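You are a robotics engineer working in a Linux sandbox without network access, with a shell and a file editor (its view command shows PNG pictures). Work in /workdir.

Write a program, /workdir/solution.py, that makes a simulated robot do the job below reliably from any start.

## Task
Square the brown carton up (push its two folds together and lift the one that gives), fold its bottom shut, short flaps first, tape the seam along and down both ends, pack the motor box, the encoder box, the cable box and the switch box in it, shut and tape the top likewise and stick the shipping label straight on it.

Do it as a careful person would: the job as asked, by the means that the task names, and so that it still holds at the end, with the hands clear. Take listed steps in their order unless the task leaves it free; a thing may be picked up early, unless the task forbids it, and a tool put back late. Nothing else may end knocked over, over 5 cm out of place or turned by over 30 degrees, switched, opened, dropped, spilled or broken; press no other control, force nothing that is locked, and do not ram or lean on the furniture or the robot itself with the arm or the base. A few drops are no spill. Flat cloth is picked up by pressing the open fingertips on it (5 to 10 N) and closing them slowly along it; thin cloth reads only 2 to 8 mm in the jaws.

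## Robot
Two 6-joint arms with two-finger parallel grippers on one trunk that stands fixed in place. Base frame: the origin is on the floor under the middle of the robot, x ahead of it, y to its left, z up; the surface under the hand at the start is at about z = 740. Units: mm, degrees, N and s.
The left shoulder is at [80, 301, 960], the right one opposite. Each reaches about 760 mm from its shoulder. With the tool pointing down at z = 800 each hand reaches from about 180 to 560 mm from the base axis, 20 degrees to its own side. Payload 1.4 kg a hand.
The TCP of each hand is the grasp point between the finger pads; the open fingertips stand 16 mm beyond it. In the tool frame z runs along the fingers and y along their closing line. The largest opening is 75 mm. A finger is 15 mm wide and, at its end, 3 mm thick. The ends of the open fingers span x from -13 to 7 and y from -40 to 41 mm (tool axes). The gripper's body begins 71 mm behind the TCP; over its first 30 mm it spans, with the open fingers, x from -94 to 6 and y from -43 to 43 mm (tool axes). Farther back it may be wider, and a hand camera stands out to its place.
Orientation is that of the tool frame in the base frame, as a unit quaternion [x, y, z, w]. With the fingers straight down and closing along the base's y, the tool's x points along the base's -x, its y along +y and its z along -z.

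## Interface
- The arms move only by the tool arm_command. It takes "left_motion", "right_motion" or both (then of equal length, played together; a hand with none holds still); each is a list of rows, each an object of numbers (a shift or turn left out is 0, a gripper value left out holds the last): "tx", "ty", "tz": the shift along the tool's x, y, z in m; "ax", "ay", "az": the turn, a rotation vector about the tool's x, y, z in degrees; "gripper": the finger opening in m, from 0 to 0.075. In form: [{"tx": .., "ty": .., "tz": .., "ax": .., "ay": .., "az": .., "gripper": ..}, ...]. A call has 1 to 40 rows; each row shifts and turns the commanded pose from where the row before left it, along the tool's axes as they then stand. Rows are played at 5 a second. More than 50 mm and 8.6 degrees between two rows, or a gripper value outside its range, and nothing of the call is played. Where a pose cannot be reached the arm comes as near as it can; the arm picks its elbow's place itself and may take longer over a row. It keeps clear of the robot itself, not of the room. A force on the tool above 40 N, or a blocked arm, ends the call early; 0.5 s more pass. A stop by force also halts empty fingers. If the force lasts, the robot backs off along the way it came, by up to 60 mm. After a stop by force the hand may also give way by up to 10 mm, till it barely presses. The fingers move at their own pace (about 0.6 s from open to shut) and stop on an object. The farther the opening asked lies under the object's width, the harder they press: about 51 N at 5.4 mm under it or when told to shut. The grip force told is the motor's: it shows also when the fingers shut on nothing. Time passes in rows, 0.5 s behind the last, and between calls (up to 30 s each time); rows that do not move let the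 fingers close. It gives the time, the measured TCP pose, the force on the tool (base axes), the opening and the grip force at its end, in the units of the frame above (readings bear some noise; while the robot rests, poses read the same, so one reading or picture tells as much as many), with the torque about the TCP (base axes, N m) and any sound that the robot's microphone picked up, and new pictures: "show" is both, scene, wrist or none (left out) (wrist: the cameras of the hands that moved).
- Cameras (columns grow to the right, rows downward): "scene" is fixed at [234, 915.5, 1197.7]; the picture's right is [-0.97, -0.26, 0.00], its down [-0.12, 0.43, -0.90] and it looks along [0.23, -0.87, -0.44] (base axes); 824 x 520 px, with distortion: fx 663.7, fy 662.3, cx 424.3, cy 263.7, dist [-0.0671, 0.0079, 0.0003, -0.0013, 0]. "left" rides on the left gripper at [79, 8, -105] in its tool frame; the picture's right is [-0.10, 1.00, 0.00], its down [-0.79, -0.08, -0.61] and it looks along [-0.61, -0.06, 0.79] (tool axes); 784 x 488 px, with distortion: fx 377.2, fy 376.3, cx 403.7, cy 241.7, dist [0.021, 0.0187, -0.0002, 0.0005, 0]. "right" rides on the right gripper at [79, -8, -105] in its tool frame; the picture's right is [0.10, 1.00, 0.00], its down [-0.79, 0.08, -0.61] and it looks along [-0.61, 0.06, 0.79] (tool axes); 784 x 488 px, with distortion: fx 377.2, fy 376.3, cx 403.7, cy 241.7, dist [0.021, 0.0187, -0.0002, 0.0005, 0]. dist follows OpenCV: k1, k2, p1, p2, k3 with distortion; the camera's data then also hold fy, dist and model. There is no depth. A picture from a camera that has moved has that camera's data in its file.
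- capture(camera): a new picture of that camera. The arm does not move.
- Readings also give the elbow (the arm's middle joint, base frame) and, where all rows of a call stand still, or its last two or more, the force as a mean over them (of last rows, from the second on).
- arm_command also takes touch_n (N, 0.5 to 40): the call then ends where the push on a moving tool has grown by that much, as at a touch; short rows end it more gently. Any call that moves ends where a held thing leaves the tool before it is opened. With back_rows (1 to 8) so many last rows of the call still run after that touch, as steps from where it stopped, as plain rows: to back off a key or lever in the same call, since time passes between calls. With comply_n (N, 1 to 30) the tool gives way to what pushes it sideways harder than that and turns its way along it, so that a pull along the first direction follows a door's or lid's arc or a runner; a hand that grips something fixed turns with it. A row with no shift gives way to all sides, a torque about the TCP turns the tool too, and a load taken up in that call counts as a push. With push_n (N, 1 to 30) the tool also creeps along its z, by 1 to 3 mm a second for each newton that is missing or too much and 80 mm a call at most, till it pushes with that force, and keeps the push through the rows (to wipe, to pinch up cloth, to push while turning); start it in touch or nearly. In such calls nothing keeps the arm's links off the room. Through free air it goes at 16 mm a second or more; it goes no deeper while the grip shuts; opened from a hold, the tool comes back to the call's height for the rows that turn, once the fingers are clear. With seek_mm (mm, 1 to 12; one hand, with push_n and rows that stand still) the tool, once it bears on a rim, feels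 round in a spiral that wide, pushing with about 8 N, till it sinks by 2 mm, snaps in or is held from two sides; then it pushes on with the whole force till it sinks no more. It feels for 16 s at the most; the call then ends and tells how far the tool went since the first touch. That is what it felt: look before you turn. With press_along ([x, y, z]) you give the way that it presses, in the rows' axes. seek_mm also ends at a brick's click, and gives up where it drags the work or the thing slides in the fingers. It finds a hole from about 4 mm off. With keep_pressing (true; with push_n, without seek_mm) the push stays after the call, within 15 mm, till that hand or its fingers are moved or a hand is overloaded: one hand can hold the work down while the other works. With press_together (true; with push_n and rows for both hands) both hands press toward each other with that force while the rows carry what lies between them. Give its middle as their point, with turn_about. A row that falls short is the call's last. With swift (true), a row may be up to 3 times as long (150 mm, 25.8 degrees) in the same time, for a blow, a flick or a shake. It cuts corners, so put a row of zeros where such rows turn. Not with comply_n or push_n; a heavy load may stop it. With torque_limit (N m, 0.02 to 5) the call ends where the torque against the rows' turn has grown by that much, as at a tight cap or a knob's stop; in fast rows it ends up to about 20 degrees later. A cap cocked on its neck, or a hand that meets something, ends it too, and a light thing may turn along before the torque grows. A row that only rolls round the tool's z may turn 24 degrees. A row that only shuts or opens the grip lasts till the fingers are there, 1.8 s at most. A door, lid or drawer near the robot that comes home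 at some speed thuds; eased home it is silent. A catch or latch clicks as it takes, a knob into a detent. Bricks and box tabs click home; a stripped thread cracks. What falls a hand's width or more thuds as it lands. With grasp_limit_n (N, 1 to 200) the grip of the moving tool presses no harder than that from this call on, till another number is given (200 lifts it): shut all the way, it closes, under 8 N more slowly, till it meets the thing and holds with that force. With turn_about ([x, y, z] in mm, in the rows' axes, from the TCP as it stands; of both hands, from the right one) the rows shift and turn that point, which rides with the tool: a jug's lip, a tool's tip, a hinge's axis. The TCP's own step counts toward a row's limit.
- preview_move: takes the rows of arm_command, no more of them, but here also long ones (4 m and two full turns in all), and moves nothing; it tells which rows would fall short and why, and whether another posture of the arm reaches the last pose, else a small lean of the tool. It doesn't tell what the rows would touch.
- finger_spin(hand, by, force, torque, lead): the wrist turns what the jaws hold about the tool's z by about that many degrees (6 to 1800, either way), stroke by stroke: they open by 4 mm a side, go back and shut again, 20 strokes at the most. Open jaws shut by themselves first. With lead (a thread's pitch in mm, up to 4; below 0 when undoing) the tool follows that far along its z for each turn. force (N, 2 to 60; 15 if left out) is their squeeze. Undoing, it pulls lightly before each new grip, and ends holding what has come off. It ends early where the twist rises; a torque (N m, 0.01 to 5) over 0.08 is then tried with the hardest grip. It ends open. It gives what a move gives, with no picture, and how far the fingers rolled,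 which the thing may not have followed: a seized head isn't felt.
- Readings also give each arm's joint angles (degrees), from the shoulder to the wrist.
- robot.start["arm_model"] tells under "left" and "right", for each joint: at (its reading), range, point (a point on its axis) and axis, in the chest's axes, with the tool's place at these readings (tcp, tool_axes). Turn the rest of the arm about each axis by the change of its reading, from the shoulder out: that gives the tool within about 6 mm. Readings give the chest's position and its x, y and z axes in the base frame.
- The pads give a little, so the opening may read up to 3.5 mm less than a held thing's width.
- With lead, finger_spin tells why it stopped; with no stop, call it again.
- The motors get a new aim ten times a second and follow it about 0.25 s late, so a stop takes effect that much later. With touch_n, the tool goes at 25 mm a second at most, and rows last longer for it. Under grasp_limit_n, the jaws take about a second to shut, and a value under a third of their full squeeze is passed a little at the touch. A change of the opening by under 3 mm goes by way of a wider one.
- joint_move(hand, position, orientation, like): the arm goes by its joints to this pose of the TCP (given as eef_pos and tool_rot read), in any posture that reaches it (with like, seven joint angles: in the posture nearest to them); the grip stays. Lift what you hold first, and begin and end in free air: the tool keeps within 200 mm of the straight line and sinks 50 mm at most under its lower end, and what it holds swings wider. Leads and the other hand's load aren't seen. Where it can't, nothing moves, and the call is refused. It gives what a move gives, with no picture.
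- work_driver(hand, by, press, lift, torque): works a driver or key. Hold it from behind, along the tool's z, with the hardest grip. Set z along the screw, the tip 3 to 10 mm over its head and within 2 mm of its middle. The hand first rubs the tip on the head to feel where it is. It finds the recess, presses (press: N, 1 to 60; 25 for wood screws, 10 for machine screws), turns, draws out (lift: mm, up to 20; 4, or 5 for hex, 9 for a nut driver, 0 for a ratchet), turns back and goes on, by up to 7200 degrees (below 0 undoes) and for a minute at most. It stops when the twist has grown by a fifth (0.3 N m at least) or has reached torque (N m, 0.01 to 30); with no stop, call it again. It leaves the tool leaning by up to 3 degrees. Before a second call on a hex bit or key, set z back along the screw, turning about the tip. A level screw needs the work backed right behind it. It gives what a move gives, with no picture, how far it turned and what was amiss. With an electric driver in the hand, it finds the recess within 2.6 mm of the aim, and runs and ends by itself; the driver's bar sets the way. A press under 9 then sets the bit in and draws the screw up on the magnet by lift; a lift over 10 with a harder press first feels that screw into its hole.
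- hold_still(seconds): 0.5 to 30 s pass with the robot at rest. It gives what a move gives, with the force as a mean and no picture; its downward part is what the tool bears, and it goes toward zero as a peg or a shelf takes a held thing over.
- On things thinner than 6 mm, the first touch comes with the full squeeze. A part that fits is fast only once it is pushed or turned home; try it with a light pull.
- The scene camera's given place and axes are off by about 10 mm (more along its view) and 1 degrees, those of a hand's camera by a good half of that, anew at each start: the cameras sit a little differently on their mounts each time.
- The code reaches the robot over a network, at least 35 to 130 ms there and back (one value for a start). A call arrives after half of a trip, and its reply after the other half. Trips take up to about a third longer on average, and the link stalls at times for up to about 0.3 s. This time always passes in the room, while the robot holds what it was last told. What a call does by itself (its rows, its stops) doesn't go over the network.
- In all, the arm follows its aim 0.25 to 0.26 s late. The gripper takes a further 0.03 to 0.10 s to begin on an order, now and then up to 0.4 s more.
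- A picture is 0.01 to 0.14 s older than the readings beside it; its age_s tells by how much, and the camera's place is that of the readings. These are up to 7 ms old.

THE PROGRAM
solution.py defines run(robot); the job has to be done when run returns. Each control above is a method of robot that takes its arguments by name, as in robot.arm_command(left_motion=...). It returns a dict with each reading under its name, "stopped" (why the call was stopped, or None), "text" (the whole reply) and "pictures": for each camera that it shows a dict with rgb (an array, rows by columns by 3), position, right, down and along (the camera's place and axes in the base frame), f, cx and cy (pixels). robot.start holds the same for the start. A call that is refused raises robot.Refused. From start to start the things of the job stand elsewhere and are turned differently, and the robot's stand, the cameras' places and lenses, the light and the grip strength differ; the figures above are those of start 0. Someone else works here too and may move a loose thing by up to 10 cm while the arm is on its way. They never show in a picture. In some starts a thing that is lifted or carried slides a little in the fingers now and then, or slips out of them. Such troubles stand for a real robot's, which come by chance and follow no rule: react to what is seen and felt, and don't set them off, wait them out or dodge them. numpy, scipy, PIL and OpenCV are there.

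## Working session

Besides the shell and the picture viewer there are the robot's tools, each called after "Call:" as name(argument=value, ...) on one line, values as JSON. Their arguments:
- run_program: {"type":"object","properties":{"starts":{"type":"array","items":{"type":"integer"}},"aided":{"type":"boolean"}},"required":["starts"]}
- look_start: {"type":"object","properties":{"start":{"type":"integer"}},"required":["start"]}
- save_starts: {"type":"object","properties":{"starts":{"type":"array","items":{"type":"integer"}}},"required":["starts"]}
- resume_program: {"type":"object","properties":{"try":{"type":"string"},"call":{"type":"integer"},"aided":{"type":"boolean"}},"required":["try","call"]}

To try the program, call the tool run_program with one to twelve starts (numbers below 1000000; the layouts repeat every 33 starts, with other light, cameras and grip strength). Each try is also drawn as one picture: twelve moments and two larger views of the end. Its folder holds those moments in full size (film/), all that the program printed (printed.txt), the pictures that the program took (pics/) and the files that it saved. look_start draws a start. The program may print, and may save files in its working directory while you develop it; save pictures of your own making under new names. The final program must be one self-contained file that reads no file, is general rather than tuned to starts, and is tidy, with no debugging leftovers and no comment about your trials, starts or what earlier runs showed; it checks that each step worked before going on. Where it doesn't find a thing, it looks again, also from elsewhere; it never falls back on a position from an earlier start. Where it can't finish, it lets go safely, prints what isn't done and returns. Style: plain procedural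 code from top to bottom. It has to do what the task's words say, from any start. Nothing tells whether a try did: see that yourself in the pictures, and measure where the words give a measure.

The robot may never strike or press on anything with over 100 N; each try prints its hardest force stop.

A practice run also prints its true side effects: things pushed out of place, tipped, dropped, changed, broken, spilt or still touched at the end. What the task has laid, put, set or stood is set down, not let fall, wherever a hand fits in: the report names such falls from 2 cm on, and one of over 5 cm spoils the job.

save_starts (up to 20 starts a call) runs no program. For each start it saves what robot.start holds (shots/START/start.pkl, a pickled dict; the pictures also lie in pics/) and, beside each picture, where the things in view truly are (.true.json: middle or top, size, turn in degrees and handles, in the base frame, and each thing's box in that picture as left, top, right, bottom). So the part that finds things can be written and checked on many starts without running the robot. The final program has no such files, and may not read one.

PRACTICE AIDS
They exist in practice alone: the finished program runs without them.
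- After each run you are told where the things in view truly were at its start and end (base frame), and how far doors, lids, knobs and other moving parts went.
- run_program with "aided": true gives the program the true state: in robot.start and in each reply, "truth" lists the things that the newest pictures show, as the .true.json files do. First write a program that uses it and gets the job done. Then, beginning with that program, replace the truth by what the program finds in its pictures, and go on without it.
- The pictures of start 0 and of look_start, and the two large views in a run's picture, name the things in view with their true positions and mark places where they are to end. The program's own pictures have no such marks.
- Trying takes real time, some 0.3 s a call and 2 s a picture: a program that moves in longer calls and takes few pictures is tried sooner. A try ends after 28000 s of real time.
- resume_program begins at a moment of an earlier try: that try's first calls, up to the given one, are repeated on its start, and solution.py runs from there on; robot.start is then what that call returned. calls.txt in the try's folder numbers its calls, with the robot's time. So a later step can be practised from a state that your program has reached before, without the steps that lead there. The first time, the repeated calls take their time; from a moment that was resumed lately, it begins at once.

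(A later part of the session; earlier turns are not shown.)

```bash
cd /workdir && cat src/motion.py
```

```text
from contextlib import suppress

import cv2
import numpy as np
from scipy.spatial.transform import Rotation

# ---------------------------------------------------------------- geometry

X, Y, Z = np.eye(3)
DOWN = np.diag([-1.0, 1.0, -1.0])
TABLE = 740.0
SIDES = ("left", "right")
SIGN = {"left": 1.0, "right": -1.0}
OTHER = {"left": "right", "right": "left"}


class Failed(Exception):
    """A step of the job did not work."""


class OutOfReach(Failed):
    """The robot cut a move short to keep clear of itself."""


def require(condition, trouble):
    if not condition:
        raise Failed(trouble)


def vec(*values):
    return np.array(values, float)


def unit(v):
    return v / np.linalg.norm(v)


def from_rotvec(degrees):
    return cv2.Rodrigues(np.radians(degrees))[0]


def turn(axis, degrees):
    return from_rotvec(axis * degrees)


def rotvec(R):
    return np.degrees(Rotation.from_matrix(R).as_rotvec())


def cross(a, b):
    return vec(a[1] * b[2] - a[2] * b[1], a[2] * b[0] - a[0] * b[2], a[0] * b[1] - a[1] * b[0])


def heading(degrees):
    return vec(np.cos(np.radians(degrees)), np.sin(np.radians(degrees)), 0)


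def bearing(v):
    return np.degrees(np.arctan2(v[1], v[0]))


def wrap(degrees, period=360.0):
    return (degrees + period / 2) % period - period / 2


def tool(along, camera_side):
    """Tool orientation with the fingers along one direction and the camera toward another."""
    z = unit(np.asarray(along, float))
    x = unit(camera_side - z * np.dot(camera_side, z))
    return np.column_stack([x, cross(z, x), z])


def leaning(azimuth, tilt, roll=0):
    """Tool orientation with the fingers tilted from straight down toward an azimuth, the camera under them."""
    return turn(Z, azimuth) @ turn(Y, -tilt) @ DOWN @ turn(Z, roll)


def shifted(pose, shift):
    return pose[0] + shift, pose[1]


def at(point, R, local=(0, 0, 13)):
    """The tool pose that puts a point given in the tool frame on a point of the room."""
    return np.asarray(point, float) - R @ np.asarray(local, float), R


# ---------------------------------------------------------------- arm model

SHOULDER = {"left": vec(60, 300, 960), "right": vec(60, -300, 960)}
UPPER_ARM, FOREARM, FOREARM_BEND, WRIST_LINK, HAND, TCP_OFFSET = 264.0, 252.2, 13.75, 74.0, 166.3, 44.0
FINGERTIP = vec(0, 0, 13)
JOINT_LOW = vec(-148, -88, 16, -88, -88, -118)
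JOINT_HIGH = vec(148, 118, 175, 88, 88, 118)
JOINT_STIFFNESS = vec(80, 80, 80, 10, 10, 10)  # N m per radian
JOINT_SAG = vec(0, 0.11, 0.05, 0.55, 0.55, 0)  # degrees per N m that the motors do not read
# An arm's errors: the zeros of its joints, the place of its shoulder, its sag, and its camera's place and turn.
ZEROS, SEAT, SAG, CAMERA_PLACE, CAMERA_TURN = slice(0, 6), slice(6, 9), 9, slice(10, 13), slice(13, 16)

state = {}


def shoulder_of(side):
    return SHOULDER[side] + state["errors"][side][SEAT]


def unread(q, errors):
    """How much farther the joints have turned than their motors read."""
    upper, fore, slope, yaw = np.radians((q[1], q[1] + q[2] - FOREARM_BEND, q[1] + q[2] + q[3], q[4]))
    wrist = (0.8 + 0.63 * np.cos(yaw)) * np.sin(slope)
    elbow = wrist + 4.45 * np.sin(fore)
    weight = vec(0, elbow + 7.25 * np.sin(upper), elbow, wrist, 0.63 * np.cos(slope) * np.sin(yaw), 0)
    return errors[ZEROS] + (1 + errors[SAG]) * JOINT_SAG * weight


def joints_for(side, p, R):
    """Azimuth, shoulder, elbow, pitch, yaw and roll for a tool pose; the elbow goes under its limit out of reach."""
    w = p - HAND * R[:, 2] - TCP_OFFSET * R[:, 0] - shoulder_of(side)
    azimuth = bearing(w)
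    out, across, z = heading(azimuth), heading(azimuth + 90), R[:, 2]
    slope = (np.arctan2(z @ out, z[2]) + np.pi / 4) % (2 * np.pi) - np.pi / 4
    x0 = cross(across, np.sin(slope) * out + np.cos(slope) * Z)
    roll = np.arctan2(R[:, 0] @ cross(z, x0), R[:, 0] @ x0)
    a = w @ out - 20 - WRIST_LINK * np.sin(slope)
    b = w[2] - WRIST_LINK * np.cos(slope)
    c = (a * a + b * b - UPPER_ARM ** 2 - FOREARM ** 2) / (2 * UPPER_ARM * FOREARM)
    bend = np.arccos(np.clip(c, -1, 1))
    shoulder = np.degrees(np.arctan2(a, b) - np.arctan2(FOREARM * np.sin(bend), UPPER_ARM + FOREARM * np.cos(bend)))
    elbow = np.degrees(bend) + FOREARM_BEND
    return vec(azimuth, shoulder, elbow - 100 * max(c - 1, 0), np.degrees(slope) - shoulder - elbow,
               np.degrees(np.arcsin(np.clip(z @ across, -1, 1))), np.degrees(roll))


def pose_for(side, q):
    def link(angle):
        return np.sin(np.radians(angle)) * heading(q[0]) + np.cos(np.radians(angle)) * Z

    slope = q[1] + q[2] + q[3]
    w = (shoulder_of(side) + 20 * heading(q[0]) + UPPER_ARM * link(q[1])
         + FOREARM * link(q[1] + q[2] - FOREARM_BEND) + WRIST_LINK * link(slope))
    R = turn(Z, q[0]) @ turn(Y, slope) @ turn(X, -q[4]) @ turn(Z, q[5])
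    return w + HAND * R[:, 2] + TCP_OFFSET * R[:, 0], R


def margin(side, p, R):
    """Degrees that the tightest joint has left at a tool pose; negative out of reach."""
    q = joints_for(side, p, R) - state["errors"][side][ZEROS]
    return min((q - JOINT_LOW).min(), (JOINT_HIGH - q).min())


def give(side, q, push, local):
    """How far the joints give, in degrees, when a point of the tool pushes with a force."""
    places = [p + R @ local for p, R in (pose_for(side, q + step) for step in np.r_[np.zeros((1, 6)), 0.01 * np.eye(6)])]
    torques = (np.array(places[1:]) - places[0]) @ push / 1000 / np.radians(0.01)
    return np.degrees(torques / JOINT_STIFFNESS)


def pressing(side, pose, push, local=FINGERTIP):
    """The pose to ask of the soft arm so that it stands at this pose while a point of the tool pushes with a force."""
    check_reach(side, [pose])
    q = joints_for(side, *pose)
    return pose_for(side, q + give(side, q, push, local))


# ---------------------------------------------------------------- motion

def read_pose(side):
    r = state["reading"]
    return np.array(r[side + "_eef_pos"], float), Rotation.from_quat(r[side + "_tool_rot"]).as_matrix()


def read_joints(side):
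    a, s = state["reading"][side + "_joint angles"], SIGN[side]
    return vec(-s * a[0], a[1], a[3], a[4], s * (a[5] - 90), -s * a[6])


def measured(side):
    """Where the tool truly is: the motors' readings, corrected by the calibration."""
    q = read_joints(side)
    return pose_for(side, q + unread(q, state["errors"][side]))


def resync(side):
    state["aim"][side], state["sent"][side] = measured(side), read_pose(side)


def opening(side):
    return state["reading"][side + "_gripper_width"]


def force(side):
    r = state["reading"]
    return np.array(r.get(side + "_mean force", r[side + "_wrist_force"]), float)


def aim(side):
    return state["aim"][side]


def camera_axes(shot):
    return np.column_stack([shot["right"], shot["down"], shot["along"]])


def begin(robot):
    state.update(robot=robot, reading=robot.start, aim={}, sent={}, room={}, mount={}, load=dict.fromkeys(SIDES),
                 errors={side: np.zeros(16) for side in SIDES}, carried={side: [] for side in SIDES},
                 greys={side: [] for side in SIDES}, heard="", size={}, box=None, packed=[], tried=[], jumbled=False, jammed=False,
                 gun_held=False, gun_touched=False)
    for side in SIDES:
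        resync(side)
        (p, R), shot = pose_for(side, read_joints(side)), robot.start["pictures"][side]
        state["mount"][side] = R.T @ (shot["position"] - p), R.T @ camera_axes(shot)


def between(a, b, t):
    return a[0] + t * (b[0] - a[0]), a[1] @ from_rotvec(t * rotvec(a[1].T @ b[1]))


def check_reach(side, poses):
    for p, R in poses:
        require(margin(side, p, R) > -6, f"the {side} hand cannot reach {np.round(p)}")


def command_for(side, pose):
    """What to ask of the motors for a true tool pose, given the load in the hand and the calibration."""
    q, errors = joints_for(side, *pose), state["errors"][side]
    if state["load"][side]:
        q = q + give(side, q, *state["load"][side])
    return shifted(pose_for(side, np.clip(q - unread(q, errors), JOINT_LOW, JOINT_HIGH)), -errors[SEAT])


def step_between(a, b):
    return np.r_[a[1].T @ (b[0] - a[0]) / 1000, rotvec(a[1].T @ b[1])]


def order(control, **arguments):
    """Work a control of the robot; returns why it fell short, or None."""
    try:
        reply = state["reading"] = control(**arguments)
    except state["robot"].Refused as why:
        return Failed(f"a move was refused: {why}")
    state["heard"] += reply.get("heard") or ""
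    if reply["stopped"]:
        return Failed(f"a move was stopped: {reply['stopped']}")
    return OutOfReach("an arm could not go where it was sent") if "out of reach" in reply["text"] else None


def play(paths, grips=None, grip_at=0.0, **options):
    """Play one pose per row for each hand in paths."""
    for side, path in paths.items():
        check_reach(side, path)
    rows = {side: [] for side in paths}
    for poses in zip(*paths.values()):
        legs = {side: (state["sent"][side], command_for(side, pose)) for side, pose in zip(paths, poses)}
        steps = [step_between(*leg) for leg in legs.values()]
        parts = 1 + int(max(max(np.linalg.norm(s[:3]) / 0.0495, np.linalg.norm(s[3:]) / 8.5) for s in steps))
        for (side, (a, b)), pose in zip(legs.items(), poses):
            for k in range(parts):
                step = step_between(between(a, b, k / parts), between(a, b, (k + 1) / parts))
                rows[side].append(dict(zip(("tx", "ty", "tz", "ax", "ay", "az"), map(float, step))))
            state["aim"][side], state["sent"][side] = pose, b
    for side, width in (grips or {}).items():
        rows[side][int(grip_at * len(rows[side]))]["gripper"] = float(np.clip(width, 0, 75)) / 1000
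    for first in range(0, len(rows[side]), 40):
        motions = {side + "_motion": rows[side][first:first + 40] for side in rows}
        trouble = order(state["robot"].arm_command, **motions, **options)
        if trouble:
            for side in paths:
                resync(side)
            raise trouble


def move(speed=200, spin=39, grips=None, **arguments):
    """Move hands in straight lines through their waypoints, in step; speed in mm/s, spin in degrees/s."""
    ways = {side: arguments.pop(side) for side in SIDES if side in arguments}
    ways = {side: [aim(side)] + (way if isinstance(way, list) else [way]) for side, way in ways.items()}
    paths = {side: [] for side in ways}
    for k in range(1, max(map(len, ways.values()))):
        legs = {side: (way[min(k - 1, len(way) - 1)], way[min(k, len(way) - 1)]) for side, way in ways.items()}
        seconds = max(max(np.linalg.norm(b[0] - a[0]) / speed, np.linalg.norm(rotvec(a[1].T @ b[1])) / spin)
                      for a, b in legs.values())
        count = max(1, int(np.ceil(seconds * 5)))
        for side, (a, b) in legs.items():
            paths[side] += [between(a, b, (i + 1) / count) for i in range(count)]
    play(paths, grips, **arguments)


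def grip(rows=1, **widths):
    options = {key: widths.pop(key) for key in list(widths) if key not in SIDES}
    play({side: [aim(side)] * rows for side in widths}, widths, **options)


def both(poses):
    """Waypoints for move, from a list of poses by hand."""
    return {side: [pose[side] for pose in poses] for side in poses[0]}


def wait(seconds):
    order(state["robot"].hold_still, seconds=seconds)


def tip(side, local=FINGERTIP):
    p, R = measured(side)
    return p + R @ local


def picture(camera):
    return state["robot"].capture(camera=camera)["pictures"][camera]


# ---------------------------------------------------------------- free paths
# Arms, hands and what they carry are sets of balls (x, y, z, radius); the things in the room are upright blocks.

FINGER_BALLS = [(-4, 0, 6, 10), (-3, 3, -12, 11), (-26, 3, -14, 11), (-4, 6, -32, 13), (-26, 6, -32, 13), (-46, 6, -34, 12),
                (-6, 8, -54, 15), (-36, 8, -54, 15), (-64, 8, -55, 14)]
HAND_BALLS = ([(x, y, -86, 21) for x in (-10, -44, -78) for y in (-27, 0, 27)] + [(-44, 0, z, 33) for z in (-120, -150, -180)]
              + [(84, 0, -112, 28), (50, 0, -120, 11), (20, 0, -127, 11)])
REST = {"left": (vec(290, 330, 1040), leaning(-25, 25)), "right": (vec(290, -330, 1040), leaning(25, 25))}
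FIXTURES = {"table": (vec(500, 0, 0), 0, 600, 900, TABLE), "platform": (vec(0, 0, 0), 0, 166, 430, 875),
            **{side + " shoulder": (SHOULDER[side], 0, 52, 52, 1000) for side in SIDES}}


def body(side, joints, widths):
    """The balls of one arm for each row of joint angles and finger openings."""
    a = np.radians(joints)
    slope = a[:, 1] + a[:, 2] + a[:, 3]

    def link(angle):
        return np.column_stack([np.sin(angle) * np.cos(a[:, 0]), np.sin(angle) * np.sin(a[:, 0]), np.cos(angle)])

    shoulder = shoulder_of(side) + 20 * link(np.full(len(a), np.pi / 2))
    elbow = shoulder + UPPER_ARM * link(a[:, 1])
    bend = elbow + FOREARM * link(a[:, 1] + a[:, 2] - np.radians(FOREARM_BEND))
    wrist = bend + WRIST_LINK * link(slope)
    links = ([shoulder + t * (elbow - shoulder) for t in (0.5, 0.75, 1)]
             + [bend - back * link(a[:, 1] + a[:, 2]) for back in range(0, 246, 35)]
             + [(bend + wrist) / 2] + [wrist + out * link(slope - np.pi / 2) for out in (0, 25, 50, 72)])
    R = (Rotation.from_euler("ZYX", np.column_stack([a[:, 0], slope, -a[:, 4]])) * Rotation.from_rotvec(a[:, 5:] * Z)).as_matrix()
    hand = np.array([(x, s * y, z, r) for x, y, z, r in FINGER_BALLS for s in (1, -1)] + HAND_BALLS + state["carried"][side], float)
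    spread = np.r_[np.tile((0.5, -0.5), len(FINGER_BALLS)), np.zeros(len(hand) - 2 * len(FINGER_BALLS))]
    local = hand[:, :3] + vec(TCP_OFFSET, 0, HAND) + np.outer(widths, spread)[..., None] * Y
    placed = wrist[:, None] + local @ R.transpose(0, 2, 1)
    return np.concatenate([placed, np.stack(links, 1)], 1), np.r_[hand[:, 3], [38] * 12, [33] * 4]


def gaps_to(blocks, points, radii):
    """For each row of balls, how far it stays from each block (middle, yaw, half length, half width, top)."""
    gaps = []
    for middle, yaw, half_length, half_width, top in blocks:
        d = points - middle
        over = np.stack([abs(d @ heading(yaw)) - half_length, abs(d @ heading(yaw + 90)) - half_width, points[..., 2] - top])
        gaps.append((np.linalg.norm(np.maximum(over, 0), axis=0) + np.minimum(over.max(0), 0) - radii).min(1))
    return np.column_stack(gaps)


def room_gaps(points, radii, ignore=()):
    return gaps_to([block for name, block in {**FIXTURES, **state["room"]}.items() if name not in ignore], points, radii)


def fits(side, poses, width, ignore=(), gap=-2.0):
    """Whether a hand reaches all these poses without touching anything but the things named."""
    if any(margin(side, *pose) < 2 for pose in poses):
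        return False
    joints = np.array([joints_for(side, *pose) for pose in poses])
    return room_gaps(*body(side, joints, np.full(len(poses), width)), ignore).min() > gap


def gaps_along(joints, widths, moving):
    bodies = {side: body(side, joints[side], widths[side]) for side in SIDES}
    (a, ra), (b, rb) = bodies.values()
    squares = (a * a).sum(2)[:, :, None] + (b * b).sum(2)[:, None] - 2 * a @ b.transpose(0, 2, 1)
    between_arms = (np.sqrt(np.maximum(squares, 0)) - ra[:, None] - rb).min((1, 2))
    return np.column_stack([between_arms] + [room_gaps(*bodies[side]) for side in moving])


def free_path(ends, widths, moving, clearance=24.0):
    """Joint angles from start to goal for both arms, bent by a random search till they clear the room and each other."""
    t = np.linspace(0, 1, 41)
    waves = np.sin(np.pi * np.outer(t, (1, 2, 3)))

    def path(bends):
        joints = {side: a + np.outer(t, b - a) for side, (a, b) in ends.items()}
        for side, bend in zip(moving, bends):
            low, high = JOINT_LOW + state["errors"][side][ZEROS] + 1, JOINT_HIGH + state["errors"][side][ZEROS] - 1
            joints[side] = np.clip(joints[side] + waves @ bend, np.minimum(low, joints[side]), np.maximum(high, joints[side]))
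        return joints

    bends = np.zeros((len(moving), 3, 6))
    gaps = gaps_along(path(bends), widths, moving)
    needed = np.minimum(clearance, np.minimum(gaps[0] - 2 + 60 * t[:, None], gaps[-1] - 2 + 60 * (1 - t[:, None])))

    def judge(bends):
        joints = path(bends)
        lack = np.maximum(needed - gaps_along(joints, widths, moving), 0)
        return lack.sum() + 0.03 * sum(np.linalg.norm(np.diff(joints[side], axis=0), axis=1).sum() for side in moving), lack.max()

    (best, lack), random, spare = judge(bends), np.random.default_rng(0), 0
    for _ in range(2500):
        if lack < 1 and spare <= 0:
            break
        trial = bends * random.choice((1, 1, 0.9)) + (random.normal(size=bends.shape) * random.choice((2, 6, 18))
                                                      * (random.random(bends.shape) < 0.3) / vec(1, 2, 3)[:, None])
        spare = 80 if lack >= 1 else spare - 1
        cost, trial_lack = judge(trial)
        if cost < best:
            bends, best, lack = trial, cost, trial_lack
    require(lack < clearance - 4, "no free path for the arms")
    return path(bends)


def swing(grips=None, **goals):
    """Move hands to their goals on a path that keeps clear of everything."""
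    for side, goal in goals.items():
        check_reach(side, [goal])
    starts = {side: joints_for(side, *(aim(side) if side in goals else measured(side))) for side in SIDES}
    ends = {side: (starts[side], joints_for(side, *goals[side]) if side in goals else starts[side]) for side in SIDES}
    widths = {side: (opening(side), (grips or {}).get(side, opening(side))) for side in SIDES}
    widths = {side: np.repeat((a, max(a, b), b), (12, 25, 4)) for side, (a, b) in widths.items()}
    joints = free_path(ends, widths, list(goals))
    ways = {side: [aim(side)] + [pose_for(side, q) for q in joints[side][1:-1]] + [goals[side]] for side in goals}
    rows = [0]
    for k in range(1, 40):
        steps = [step_between(way[rows[-1]], way[k + 1]) for way in ways.values()]
        turned = max(abs(joints[side][k + 1] - joints[side][rows[-1]]).max() for side in ways)
        if turned > 11 or any(np.linalg.norm(s[:3]) > 0.046 or np.linalg.norm(s[3:]) > 8 for s in steps):
            rows.append(k)
    play({side: [way[k] for k in rows[1:] + [40]] for side, way in ways.items()}, grips, grip_at=0.35)


def rest(*sides):
    swing(**{side: REST[side] for side in sides or SIDES})


def settle(side):
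    """After a stop the pose that the motors aim at is known only roughly; name it to them anew."""
    p, R = state["sent"][side]
    order(state["robot"].joint_move, hand=side, position=p.tolist(), orientation=Rotation.from_matrix(R).as_quat().tolist(),
          like=state["reading"][side + "_joint angles"])


def get_clear():
    """Draw both hands back and up from whatever they may touch."""
    state["aim"] = {side: measured(side) for side in SIDES}
    for back, up in ((25, 10), (25, 45), (0, 60)):
        poses = {side: (p - back * (not state["carried"][side]) * R[:, 2] + up * Z, R) for side, (p, R) in state["aim"].items()}
        poses = {side: pose if pose[0][2] < 1080 and margin(side, *pose) > 0 else aim(side) for side, pose in poses.items()}
        with suppress(Failed):
            move(speed=120, **poses)
    for side in SIDES:
        with suppress(Failed):
            rest(side)
            settle(side)
```

```bash
cd /workdir && ls runs | grep '^102' && for s in 49 43 57 60 39 45 35 50 52 58 62; do echo "=== $s"; awk '/^STEP 2/,/^STEP 4/' runs/102_start$s/log.txt | grep -v '^#' | cut -c1-170 | head -24; done
```

```text
102_start35
102_start36
102_start39
102_start43
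102_start45
102_start49
102_start50
102_start52
102_start57
102_start58
102_start60
102_start62
=== 49
STEP 2 squaring the carton | call 55 t=76.4 rt=164 cpu=17
snap s031_findcarton_left call 57
snap s032_findcarton_right call 58
   FIT card [434.7  32.1 -84.6] sd [0.4 1.1 0.2] share 0.98 views 2
   CARTON flat [434.7  32.1] -84.6 
   TRUE babo=0 frbo=0 frto=0 lebo=0 leto=0 lewa=2 ribo=-0 rito=-0
snap s033_findcarton_left call 64
snap s034_findcarton_right call 65
   FIT card [399.6 -35.9 -90.8] sd [0.4 1.2 0.2] share 1.00 views 2
   CARTON flat [399.6 -35.9] -90.8 
   TRUE babo=0 bato=0 frbo=0 lebo=0 leto=0 lewa=2 ribo=-0 rito=-0
snap s035_still_left call 67
snap s036_still_right call 68
   NOTE still there [-1.  -0.6  1.4] 0.87 0.99
   NOTE apart 414.73 416.0
   NOTE cracked 21 381.77
   NOTE apart 282.93 292
snap s037_findcarton_left call 88
snap s038_findcarton_right call 89
   FIT card [394.4  37.  -90.9] sd [0.4 0.5 0.2] share 0.79 views 2
   CARTON a tube [394.4  37. ] -90.9 err u 0.4 v 0.6 yaw 1.1
   TRUE c[394.0, 43.0, 742.0] yaw-92.0 tilt0 babo=0 bato=0 lebo=0 leto=0 lewa=86 ribo=-0 rito=0
STEP 3 turning its bottom up | call 87 t=138.0 rt=276 cpu=20
   LOW MARGIN right 0.2 [336.2 -90.6 839.6] [ 11.4  47.7 156.2 -89.2  49.8  98.8]
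=== 43
STEP 2 squaring the carton | call 53 t=73.6 rt=157 cpu=15
snap s030_findcarton_left call 55
snap s031_findcarton_right call 56
   FIT card [370.   57.5 -91.4] sd [0.4 1.1 0.2] share 1.00 views 2
   CARTON flat [370.   57.5] -91.4 
   TRUE babo=0 bato=0 frbo=0 frto=0 lebo=0 leto=0 lewa=2 ribo=-0
snap s032_findcarton_left call 62
snap s033_findcarton_right call 63
   FIT card [401.9 -38.3 -91.4] sd [0.4 1.1 0.2] share 1.00 views 2
   CARTON flat [401.9 -38.3] -91.4 
   TRUE babo=0 bato=0 frbo=0 lebo=0 leto=0 lewa=2 ribo=-0
snap s034_still_left call 65
snap s035_still_right call 66
   NOTE still there [-1.5 -0.1  0.8] 0.87 0.99
   NOTE apart 412.21 416.0
   NOTE cracked 21 379.72
   NOTE apart 284.11 292
snap s036_findcarton_left call 86
snap s037_findcarton_right call 87
   FIT card [399.3  30.3 -91.5] sd [0.5 0.6 0.3] share 0.66 views 2
   FIT card [395.4 -45.  -92.4] sd [0.7 0.7 0.3] share 0.34 views 2
   FIT card [402.1 121.9 -92.3] sd [0.9 1.  0.5] share 0.29 views 2
   FIT card [399.7  63.2 -92.1] sd [ 1.5 39.9  0.5] share 0.23 views 2
   FIT card [401.6 111.3 -91.9] sd [0.8 1.  0.4] share 0.26 views 2
=== 57
STEP 2 squaring the carton | call 53 t=73.3 rt=163 cpu=16
snap s030_findcarton_left call 55
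snap s031_findcarton_right call 56
   FIT card [ 370.5   85.9 -118.8] sd [0.5 0.6 0.2] share 0.86 views 2
   CARTON flat [370.5  85.9] -118.8 err u 1.9 v -1.7 yaw 0.2
   TRUE c[414.0, 161.0, 742.0] yaw-119.0 tilt0 babo=0 bato=0 frbo=0 lebo=0 lewa=2 ribo=-0
snap s032_findcarton_left call 62
snap s033_findcarton_right call 63
   FIT card [394.8 -32.2 -89.3] sd [0.5 1.2 0.2] share 0.98 views 2
   CARTON flat [394.8 -32.2] -89.3 err u 1.3 v -1.2 yaw -1.3
   TRUE c[393.0, 54.0, 742.0] yaw-88.0 tilt0 babo=0 bato=0 frbo=0 frto=0 lebo=0 leto=0 lewa=2
snap s034_still_left call 65
snap s035_still_right call 66
   NOTE still there [-2.7 -0.4  1.7] 0.89 0.98
   NOTE apart 410.19 416.0
   NOTE cracked 21 405.84
   NOTE cracked 25 377.17
   NOTE apart 281.27 292
snap s036_findcarton_left call 90
snap s037_findcarton_right call 91
   FIT card [388.6  35.8 -90.6] sd [0.3 0.6 0.2] share 0.71 views 2
   FIT card [386.3 -43.2 -89.6] sd [0.7 0.6 0.4] share 0.33 views 2
   FIT card [388.8 123.  -90.6] sd [0.8 0.9 0.4] share 0.28 views 2
   FIT card [387.4  21.9 -90.9] sd [ 0.9 39.9  0.5] share 0.20 views 2
=== 60
STEP 2 squaring the carton | call 114 t=163.6 rt=304 cpu=23
snap s045_findcarton_left call 116
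snap s046_findcarton_right call 117
   FIT card [349.  -57.8 -86. ] sd [0.4 1.1 0.2] share 1.00 views 2
   CARTON flat [349.  -57.8] -86.0 err u 1.0 v -2.0 yaw -0.0
   TRUE c[345.0, 28.0, 742.0] yaw-86.0 tilt0 babo=0 bato=0 frbo=0 frto=0 lebo=0 leto=0 lewa=2
snap s047_findcarton_left call 123
snap s048_findcarton_right call 124
   FIT card [405.3 -35.9 -91.2] sd [0.4 1.2 0.2] share 1.00 views 2
   CARTON flat [405.3 -35.9] -91.2 err u 1.0 v -2.2 yaw -0.2
   TRUE c[409.0, 50.0, 742.0] yaw-91.0 tilt0 babo=0 bato=0 frbo=0 frto=0 lebo=0 leto=0 lewa=2
snap s049_still_left call 126
snap s050_still_right call 127
   NOTE still there [-0.  -1.2  1. ] 0.84 0.99
   NOTE apart 414.65 416.0
   NOTE cracked 21 384.72
   NOTE apart 281.41 292
snap s051_findcarton_left call 147
snap s052_findcarton_right call 148
   FIT card [403.6  37.4 -91.1] sd [0.4 0.6 0.3] share 0.72 views 2
   FIT card [401.6 -39.6 -91.2] sd [0.7 0.7 0.3] share 0.38 views 2
   FIT card [405.7 123.6 -91.4] sd [0.8 1.  0.4] share 0.30 views 2
   FIT card [402.9  19.5 -91.4] sd [ 1.  40.   0.5] share 0.26 views 2
   FIT card [401.6 -41.6 -91.2] sd [0.7 0.7 0.3] share 0.36 views 2
=== 39
STEP 2 squaring the carton | call 64 t=91.6 rt=179 cpu=16
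snap s032_findcarton_left call 66
snap s033_findcarton_right call 67
   FIT card [491.9 -35.1 -94.7] sd [0.4 1.2 0.2] share 0.96 views 2
   CARTON flat [491.9 -35.1] -94.7 err u 3.5 v -2.0 yaw -0.7
   TRUE c[500.0, 53.0, 742.0] yaw-94.0 tilt0 babo=0 bato=0 frbo=0 lebo=0 leto=0 lewa=2 ribo=-0
snap s034_findcarton_left call 73
snap s035_findcarton_right call 74
   FIT card [443.8 -33.3 -89.1] sd [0.4 1.2 0.2] share 0.99 views 2
   CARTON flat [443.8 -33.3] -89.1 err u 3.4 v -0.7 yaw -0.1
   TRUE c[443.0, 55.0, 742.0] yaw-89.0 tilt0 babo=0 bato=0 frbo=0 frto=0 lebo=0 leto=0 lewa=2 ribo=0
snap s036_still_left call 76
snap s037_still_right call 77
   NOTE still there [ 3.7 -0.9  1.4] 0.87 0.99
   NOTE apart 413.73 416.0
   NOTE cracked 21 382.17
   NOTE apart 282.05 292
snap s038_findcarton_left call 97
snap s039_findcarton_right call 98
   FIT card [437.4  10.  -88.7] sd [0.5 0.7 0.3] share 0.68 views 2
   FIT card [439.3 -65.3 -88. ] sd [0.7 0.8 0.4] share 0.37 views 2
   FIT card [435.7  52.8 -88.3] sd [ 1.4 40.   0.5] share 0.24 views 2
   FIT card [436.5  19.1 -88.3] sd [ 1.4 40.   0.5] share 0.25 views 2
   FIT card [439.3 -67.3 -87.9] sd [0.8 0.8 0.4] share 0.36 views 2
=== 45
STEP 2 squaring the carton | call 75 t=101.3 rt=207 cpu=18
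snap s034_findcarton_left call 77
snap s035_findcarton_right call 78
   FIT card [388.5 -23.  -90.3] sd [0.4 1.1 0.2] share 1.00 views 2
   CARTON flat [388.5 -23. ] -90.3 
   TRUE babo=0 bato=0 frbo=0 lebo=0 leto=0 lewa=2 ribo=-0 rito=-0
snap s036_still_left call 80
snap s037_still_right call 81
   NOTE still there [ 0.1 -0.8  1. ] 0.83 0.99
   NOTE apart 415.2 416.0
   NOTE cracked 21 384.63
   NOTE apart 284.18 292
snap s038_findcarton_left call 101
snap s039_findcarton_right call 102
   FIT card [381.   47.3 -90.2] sd [0.3 0.4 0.1] share 0.72 views 2
   FIT card [379.9 -31.6 -90.3] sd [0.7 0.6 0.3] share 0.36 views 2
   FIT card [380.8 134.1 -90.4] sd [0.7 0.6 0.3] share 0.37 views 2
   FIT card [380.3  38.  -90.1] sd [ 0.6 40.   0.5] share 0.26 views 2
   FIT card [380.8 122.  -90.3] sd [0.6 0.6 0.3] share 0.33 views 2
   FIT card [380.1 -33.6 -90.2] sd [0.7 0.7 0.3] share 0.35 views 2
   FIT card [380.4  77.5 -90.1] sd [ 0.6 40.   0.4] share 0.24 views 2
   FIT card [381.  101.5 -90.3] sd [0.6 0.6 0.3] share 0.34 views 2
   FIT card [380.3 -29.3 -90.1] sd [0.6 0.7 0.3] share 0.38 views 2
   FIT card [380.3 -29.3 -90.1] sd [0.6 0.7 0.3] share 0.38 views 2
=== 35
STEP 2 squaring the carton | call 64 t=96.7 rt=201 cpu=18
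snap s032_findcarton_left call 66
snap s033_findcarton_right call 67
   FIT card [ 423.    37.9 -104.9] sd [0.4 0.8 0.2] share 1.00 views 2
   CARTON flat [423.   37.9] -104.9 err u 1.8 v -2.7 yaw 0.1
   TRUE c[448.0, 121.0, 742.0] yaw-105.0 tilt0 babo=0 bato=0 frbo=0 frto=0 lebo=0 leto=0 lewa=2 ribo=-0
snap s034_findcarton_left call 73
snap s035_findcarton_right call 74
   FIT card [401.4 -28.6 -87.9] sd [0.4 1.1 0.2] share 1.00 views 2
   CARTON flat [401.4 -28.6] -87.9 err u 2.6 v -2.7 yaw 0.1
   TRUE c[401.0, 59.0, 742.0] yaw-88.0 tilt0 babo=0 bato=0 frbo=0 frto=0 lebo=0 leto=0 lewa=2 ribo=0
snap s036_still_left call 76
snap s037_still_right call 77
   NOTE still there [ 0.6 -1.   1. ] 0.88 0.99
   NOTE apart 414.75 416.0
   NOTE cracked 21 383.22
   NOTE apart 288.38 292
snap s038_findcarton_left call 97
snap s039_findcarton_right call 98
   FIT card [392.   45.8 -88.8] sd [0.5 0.5 0.2] share 0.77 views 2
   CARTON a tube [392.   45.8] -88.8 err u 2.1 v -2.2 yaw -0.8
   TRUE c[394.0, 53.0, 742.0] yaw-88.0 tilt0 babo=0 bato=0 lebo=0 leto=0 lewa=87 ribo=-0 rito=-0
STEP 3 turning its bottom up | call 96 t=162.5 rt=317 cpu=22
   NOTE apart 250.02 248
=== 50
STEP 2 squaring the carton | call 90 t=130.2 rt=262 cpu=20
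snap s038_findcarton_left call 92
snap s039_findcarton_right call 93
   FIT card [300.6 -42.1 -89.2] sd [0.6 2.1 0.4] share 0.56 views 2
   FIT card [300.5 -22.6 -89.7] sd [0.4 2.3 0.3] share 0.48 views 2
   FIT card [301.3 -26.6 -89.5] sd [0.4 2.9 0.3] share 0.38 views 2
   FIT card [304.1 -37.7 -88.6] sd [0.5 2.2 0.3] share 0.37 views 2
   FIT card [ 265.2  -30.9 -153.7] sd [2.5 3.4 1.1] share 0.06 views 2
   FIT card [277.8 -69.6 -59.7] sd [1.4 1.2 0.7] share 0.06 views 2
   FIT card [283.6 -52.1 -43.4] sd [1.4 1.3 0.6] share 0.06 views 2
   FIT card [ 286.1  -48.9 -135.9] sd [1.6 1.6 0.6] share 0.05 views 2
   FIT card [308.8 -86.4 -86.1] sd [0.8 1.  0.4] share 0.21 views 2
   CARTON flat [300.6 -42.1] -89.2 
   TRUE babo=0 bato=0 frbo=0 frto=0 lebo=0 leto=0 lewa=2
snap s040_findcarton_left call 99
snap s041_findcarton_right call 100
   FIT card [387.9 -35.1 -82.2] sd [0.4 1.2 0.2] share 0.98 views 2
   CARTON flat [387.9 -35.1] -82.2 
   TRUE babo=0 bato=0 frbo=0 frto=0 lebo=0 leto=0 lewa=2
snap s042_findcarton_left call 106
snap s043_findcarton_right call 107
   FIT card [394.9 -38.4 -92.7] sd [0.4 1.2 0.2] share 0.99 views 2
   CARTON flat [394.9 -38.4] -92.7 
   TRUE babo=0 bato=0 frbo=0 frto=0 lebo=0 leto=0 lewa=2
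=== 52
STEP 2 squaring the carton | call 83 t=110.9 rt=220 cpu=20
snap s038_findcarton_left call 85
snap s039_findcarton_right call 86
   FIT card [357.3 -80.3 -90.9] sd [0.5 1.1 0.2] share 1.00 views 2
   CARTON flat [357.3 -80.3] -90.9 
   TRUE babo=0 bato=0 frbo=0 lebo=0 leto=0 lewa=2 ribo=-0
snap s040_findcarton_left call 92
snap s041_findcarton_right call 93
   FIT card [390.5 -35.9 -88.4] sd [0.4 1.1 0.2] share 0.97 views 2
   CARTON flat [390.5 -35.9] -88.4 
   TRUE babo=0 bato=0 frbo=0 lebo=0 leto=0 lewa=2 ribo=0
snap s042_still_left call 95
snap s043_still_right call 96
   NOTE still there [-2.3  2.2  1.6] 0.83 0.98
   NOTE apart 414.25 416.0
   NOTE cracked 21 382.93
   NOTE apart 287.02 292
snap s044_findcarton_left call 116
snap s045_findcarton_right call 117
   FIT card [381.5  34.2 -88.5] sd [0.4 0.5 0.2] share 0.68 views 2
   FIT card [383.4 -44.  -88.3] sd [0.7 0.7 0.3] share 0.35 views 2
   FIT card [378.7 121.2 -88.4] sd [0.8 0.9 0.4] share 0.30 views 2
   FIT card [380.2  63.3 -88.4] sd [ 1.2 39.8  0.4] share 0.25 views 2
   FIT card [383.3 -46.  -88.4] sd [0.6 0.7 0.3] share 0.33 views 2
=== 58
STEP 2 squaring the carton | call 68 t=90.0 rt=184 cpu=17
snap s034_findcarton_left call 70
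snap s035_findcarton_right call 71
   FIT card [320.3  28.6 -92.6] sd [0.6 1.1 0.3] share 0.96 views 2
   CARTON flat [320.3  28.6] -92.6 
   TRUE babo=0 bato=0 frbo=0 lebo=0 leto=0 lewa=2 ribo=-0 rito=-0
snap s036_findcarton_left call 77
snap s037_findcarton_right call 78
   FIT card [403.8 -38.2 -91.6] sd [0.4 1.1 0.2] share 0.99 views 2
   CARTON flat [403.8 -38.2] -91.6 
   TRUE babo=0 bato=0 frbo=0 lebo=0 lewa=2 ribo=-0 rito=-0
snap s038_still_left call 80
snap s039_still_right call 81
   NOTE still there [-3.   0.   1.4] 0.89 0.98
   NOTE apart 411.89 416.0
   NOTE cracked 21 379.19
   NOTE apart 284.61 292
snap s040_findcarton_left call 101
snap s041_findcarton_right call 102
   FIT card [399.   34.6 -91. ] sd [0.5 0.5 0.3] share 0.74 views 2
   FIT card [402.4 120.9 -91.9] sd [0.8 0.7 0.4] share 0.30 views 2
   FIT card [402.4 120.9 -91.9] sd [0.8 0.7 0.4] share 0.30 views 2
   FIT card [396.8 -43.2 -91.8] sd [0.7 0.8 0.4] share 0.29 views 2
   FIT card [401.9 109.3 -91.8] sd [0.8 0.7 0.4] share 0.26 views 2
=== 62
STEP 2 squaring the carton | call 75 t=104.3 rt=210 cpu=18
snap s034_findcarton_left call 77
snap s035_findcarton_right call 78
   FIT card [ 363.4 -116.4  -94.3] sd [0.5 1.1 0.2] share 0.96 views 2
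   CARTON flat [ 363.4 -116.4] -94.3 
   TRUE babo=0 bato=0 frbo=0 lebo=0 leto=0 lewa=2 ribo=-0 rito=-0
snap s036_findcarton_left call 84
snap s037_findcarton_right call 85
   FIT card [398.4 -42.9 -88.7] sd [0.4 1.  0.2] share 0.99 views 2
   CARTON flat [398.4 -42.9] -88.7 
   TRUE babo=0 bato=0 frbo=0 lebo=0 leto=0 lewa=2 ribo=0 rito=-0
snap s038_still_left call 87
snap s039_still_right call 88
   NOTE still there [-0.6 -0.9  1. ] 0.88 0.99
   NOTE apart 411.61 416.0
   NOTE cracked 21 380.04
   NOTE apart 286.08 292
snap s040_findcarton_left call 108
snap s041_findcarton_right call 109
   FIT card [394.4  31.  -88.2] sd [0.4 0.5 0.2] share 0.85 views 2
   CARTON a tube [394.4  31. ] -88.2 err u -0.8 v -2.8 yaw -0.2
   TRUE c[397.0, 36.0, 742.0] yaw-88.0 tilt0 babo=0 bato=0 lebo=0 leto=0 lewa=86 ribo=0 rito=-0
STEP 3 turning its bottom up | call 107 t=166.5 rt=323 cpu=21
   NOTE apart 246.7 248
```

```bash
cd /workdir && ls runs/102_start49/ | head -80; cat src/dev.py
```

```text
calls.txt
film
film.png
log.txt
pics
printed.txt
s001_survey_left.pkl
s001_survey_left.png
s002_survey_right.pkl
s002_survey_right.png
s003_survey_left.pkl
s003_survey_left.png
s004_survey_right.pkl
s004_survey_right.png
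s005_survey_left.pkl
s005_survey_left.png
s006_survey_right.pkl
s006_survey_right.png
s007_survey_left.pkl
s007_survey_left.png
s008_survey_right.pkl
s008_survey_right.png
s009_survey_left.pkl
s009_survey_left.png
s010_survey_right.pkl
s010_survey_right.png
s011_survey_left.pkl
s011_survey_left.png
s012_survey_right.pkl
s012_survey_right.png
s013_survey_left.pkl
s013_survey_left.png
s014_survey_right.pkl
s014_survey_right.png
s015_survey_left.pkl
s015_survey_left.png
s016_survey_right.pkl
s016_survey_right.png
s017_survey_left.pkl
s017_survey_left.png
s018_survey_right.pkl
s018_survey_right.png
s019_survey_left.pkl
s019_survey_left.png
s020_survey_right.pkl
s020_survey_right.png
s021_survey_left.pkl
s021_survey_left.png
s022_survey_right.pkl
s022_survey_right.png
s023_survey_left.pkl
s023_survey_left.png
s024_survey_right.pkl
s024_survey_right.png
s025_survey_left.pkl
s025_survey_left.png
s026_survey_right.pkl
s026_survey_right.png
s027_findbox_left.pkl
s027_findbox_left.png
s028_findgun_right.pkl
s028_findgun_right.png
s029_still_right.pkl
s029_still_right.png
s030_findgun_right.pkl
s030_findgun_right.png
s031_findcarton_left.pkl
s031_findcarton_left.png
s032_findcarton_right.pkl
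s032_findcarton_right.png
s033_findcarton_left.pkl
s033_findcarton_left.png
s034_findcarton_right.pkl
s034_findcarton_right.png
s035_still_left.pkl
s035_still_left.png
s036_still_right.pkl
s036_still_right.png
s037_findcarton_left.pkl
s037_findcarton_left.png


# ---------------------------------------------------------------- DEV ONLY
import json, pickle, time, sys, glob, traceback
np.set_printoptions(precision=1, suppress=True, linewidth=200)
_log = open('log.txt', 'a', buffering=1)
_n = [0]
SHOW = ('trouble', 'near90', 'far80', 'tape_over', 'tape_wall', 'label_free'); QUIET = True; STOP_AFTER = 99; FIRST = [0]; STEP = [0]; SKIP = ()
def log(*a):
    print(*a, file=_log)
def _keep(): return {a: b for a, b in state.items() if a not in ('robot', 'reading')}
class Spy:
    def __init__(s, r):
        s.r = r; s.start = r.start; s.Refused = r.Refused; s.n = 0; s.last = 0; s.truth = r.start.get('truth'); s.t0 = time.time()
    def __getattr__(s, name):
        def f(**k):
            r = getattr(s.r, name)(**k); s.n += 1
            if 'truth' in r: s.truth = r['truth']
            if name != 'capture':
                s.last = s.n
                why = r.get('stopped') or 'out of reach' in r['text']
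                with open('states.pkl', 'ab') as fh:
                    pickle.dump((s.n, r['time'], r['left_eef_pos'], r['right_eef_pos'], _keep(), [x for x in SIDES if why and x + '_motion' in k], STEP[0], False), fh)
                fr = sys._getframe(1)
                while fr.f_code.co_name in ('order', 'play', 'move', 'swing', 'grip', 'wait', 'rest'): fr = fr.f_back
                t = f"#{s.n} t={r['time']} {fr.f_code.co_name}"
                for side in SIDES:
                    if side + '_motion' in k or name != 'arm_command':
                        state['reading'] = r; p = measured(side)[0]; e = p - state['aim'][side][0]
                        t += f" {side[0].upper()}{p} e{e} F{np.array(r[side+'_wrist_force'])} w{r[side+'_gripper_width']}"
                extra = [l for l in r['text'].split('\n') if not l.startswith(('left_', 'right_', 'time', 'chest', 'left joints', 'right joints'))]
                log(t, ' ; '.join(extra))
            return r
        return f
_tag = ['']
_picture = picture
def picture(c):
    pic = _picture(c); _n[0] += 1
    name = f's{_n[0]:03d}_{_tag[0]}_{c}'
    cv2.imwrite(name + '.png', pic['rgb'][..., ::-1])
    d = {k: v for k, v in pic.items() if k != 'rgb'}
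    pickle.dump({'cam': d, 'truth': state['robot'].truth, 'state': _keep(), 'reading': {k: v for k, v in state['reading'].items() if k not in ('pictures', 'text', 'truth')}}, open(name + '.pkl', 'wb'))
    log('snap', name, 'call', state['robot'].n)
    return pic
_snapshot = snapshot
def snapshot(side):
    fr = sys._getframe(1)
    while fr.f_code.co_name in ('<listcomp>', 'look_from', 'find', 'carton_views'): fr = fr.f_back
    _tag[0] = fr.f_code.co_name.replace('_', '').replace('requirestillthere', 'still'); return _snapshot(side)
def snap(*cams, tag=''):
    _tag[0] = tag.replace('_', ''); return [picture(c) for c in cams]
def truth(name=None):
    T = {t['name']: t for t in state['robot'].truth or []}
    return T if name is None else T.get(name)
def carton_log(keys=('left wall', 'flap')):
    o = []
    for n, t in sorted(truth().items()):
        if n == 'brown carton': o.append(f"c{t.get('centre')} yaw{t['yaw']} tilt{t.get('tilt')}")
        elif 'now' in t and any(k in n for k in keys): o.append(f"{''.join(w[:2] for w in n.split()[2:] if w != 'flap')}={t['now']:.0f}")
    log('   TRUE', ' '.join(o))
def dev(tag, cams=('scene',)):
    if SHOW is None or tag in SHOW:
        snap(*cams, tag=tag); carton_log()
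        if 'label' in tag: label_log()
def label_log():
    t = truth('shipping label'); log('   TRUE label', t and {k: v for k, v in t.items() if k not in ('box', 'name', 'size')})
def dev_label(place):
    log('   LABEL', place, 'carton', state['carton']); label_log()
def dev_note(*a): log('   NOTE', *[np.round(x, 2) if isinstance(x, (float, np.ndarray)) else x for x in a])
def dev_fit(what, place, spread, fitting, n):
    log('   FIT', what, np.round(place, 1), 'sd', np.round(spread[:3], 2), f'share {fitting:.2f} views {n}')
def dev_roll(point, m, yaw, top):
    u, v = axes_of(yaw); r = tip('right', ROLLER) - m
    log('      ROLL', np.array(point), f's {-r@u:.0f} z {r[2]+TABLE-top:.0f} v {r@v:.0f}')
def dev_edge(ys, score):
    k = np.argmax(score); far = abs(np.arange(len(score)) - k) > 7; state['edge_score'] = (ys[k + 1], score[k], ys[1 + np.argmax(score * far)], (score * far).max()); log('   EDGE', state['edge_score'])
def dev_gun():
    g = truth('red tape gun'); log('   GUN', state['gun'][0][:2], round(state['gun'][1], 1), 'true', g and (g['handles'][0], g['yaw'], g['tilt']))
def dev_carton(views):
    m, yaw = state['carton']; t = truth('brown carton'); st = state['stage']; e = ''
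    if t:
        ty = wrap(t['yaw'] - yaw, 180) + yaw; u, v = axes_of(ty); c = vec(*t['centre'][:2], TABLE)
        w = truth('brown carton left wall') or truth('brown carton right wall') or {'now': 90}; a = np.radians(w['now'])
        c = c + 85 * np.cos(a) * u + (87 * np.sin(a) * v if 'bottom' in st else -87 * np.sin(a) * v if 'top' in st else 0)
        e = f'err u {(m-c)@u:.1f} v {(m-c)@v:.1f} yaw {yaw-ty:.1f}'
    log('   CARTON', st, m[:2], round(yaw, 1), e); carton_log()
_note_box = note_box
def note_box(name, middle, yaw):
    _note_box(name, middle, yaw); t = truth(name)
    log('   BOX', name, middle[:2], round(yaw), 'true', t and (t['centre'], t['yaw'], t['tilt']))
_play = play
def play(paths, grips=None, grip_at=0.0, **options):
    for side, path in paths.items():
        m = [margin(side, *pose) for pose in path]
        if min(m) < 0.5:
            k = int(np.argmin(m)); log('   LOW MARGIN', side, round(min(m), 1), path[k][0], joints_for(side, *path[k]))
    return _play(paths, grips, grip_at, **options)
_fp = free_path
def free_path(ends, widths, moving):
    t = time.process_time(); j = _fp(ends, widths, moving); g = gaps_along(j, widths, moving); t = time.process_time() - t
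    N = ['arms'] + [s[0] + ':' + str(n) for s in moving for n in {**FIXTURES, **state['room']}]; w = lambda r: f'{r.min():.0f} {N[r.argmin()]}'
    if t > 1.5 or g.min() < 8: log(f'   PLAN {sys._getframe(2).f_code.co_name} {t:.1f}s gap {w(g.min(0))} ends {w(g[0])}, {w(g[-1])}')
    return j
_begin = begin
def begin(robot):
    r = robot.start
    if r['time'] < 0.5: return _begin(Spy(robot))
    state.update(robot=Spy(robot), reading=r)
    for f in sorted(glob.glob('/workdir/runs/*/states.pkl'), reverse=True):
        C = []
        with open(f, 'rb') as fh:
            while True:
                try: n, t, lp, rp, keep, lost, step, boundary = pickle.load(fh)
                except Exception: break
                e = np.abs(np.r_[lp, rp] - np.r_[r['left_eef_pos'], r['right_eef_pos']]).max()
                if abs(t - r["time"]) < 25 and e < 4.0: C.append((abs(t - r['time']) + 5 * e - boundary, t, keep, lost, n, step))
        if C:
            _, t, keep, lost, n, step = min(C, key=lambda c: c[0])
            state.update(dict(heard='', tried=[], jumbled=False, jammed=False, gun_touched=True, planned_for=keep.get('carton')), **keep); state['robot'].n = state['robot'].last = n; FIRST[0] = step; state['seen'] = False
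            for side in lost: resync(side)
            log('resumed', f, n, 'step', step); return
    raise RuntimeError('NO STATE FOUND')
_k = [-1]
_let_go = let_go
def let_go():
    log('   TROUBLE', repr(sys.exc_info()[1]), [f'{f.name}:{f.lineno}' for f in traceback.extract_tb(sys.exc_info()[2])][1:7]); dev('trouble'); _let_go()
_persist = persist
def persist(step, *a):
    _k[0] += 1; k = STEP[0] = _k[0]
    if k < FIRST[0] or k > STOP_AFTER or k in SKIP: return True
    r = state['reading']; s = state['robot']
    log(f'STEP {k} {JOB[k][0]} | call {s.last} t={r["time"]} rt={time.time()-s.t0:.0f} cpu={time.process_time():.0f}')
    with open('states.pkl', 'ab') as fh: pickle.dump((s.last, r['time'], r['left_eef_pos'], r['right_eef_pos'], _keep(), [], k, True), fh)
    return _persist(step, *a)
```

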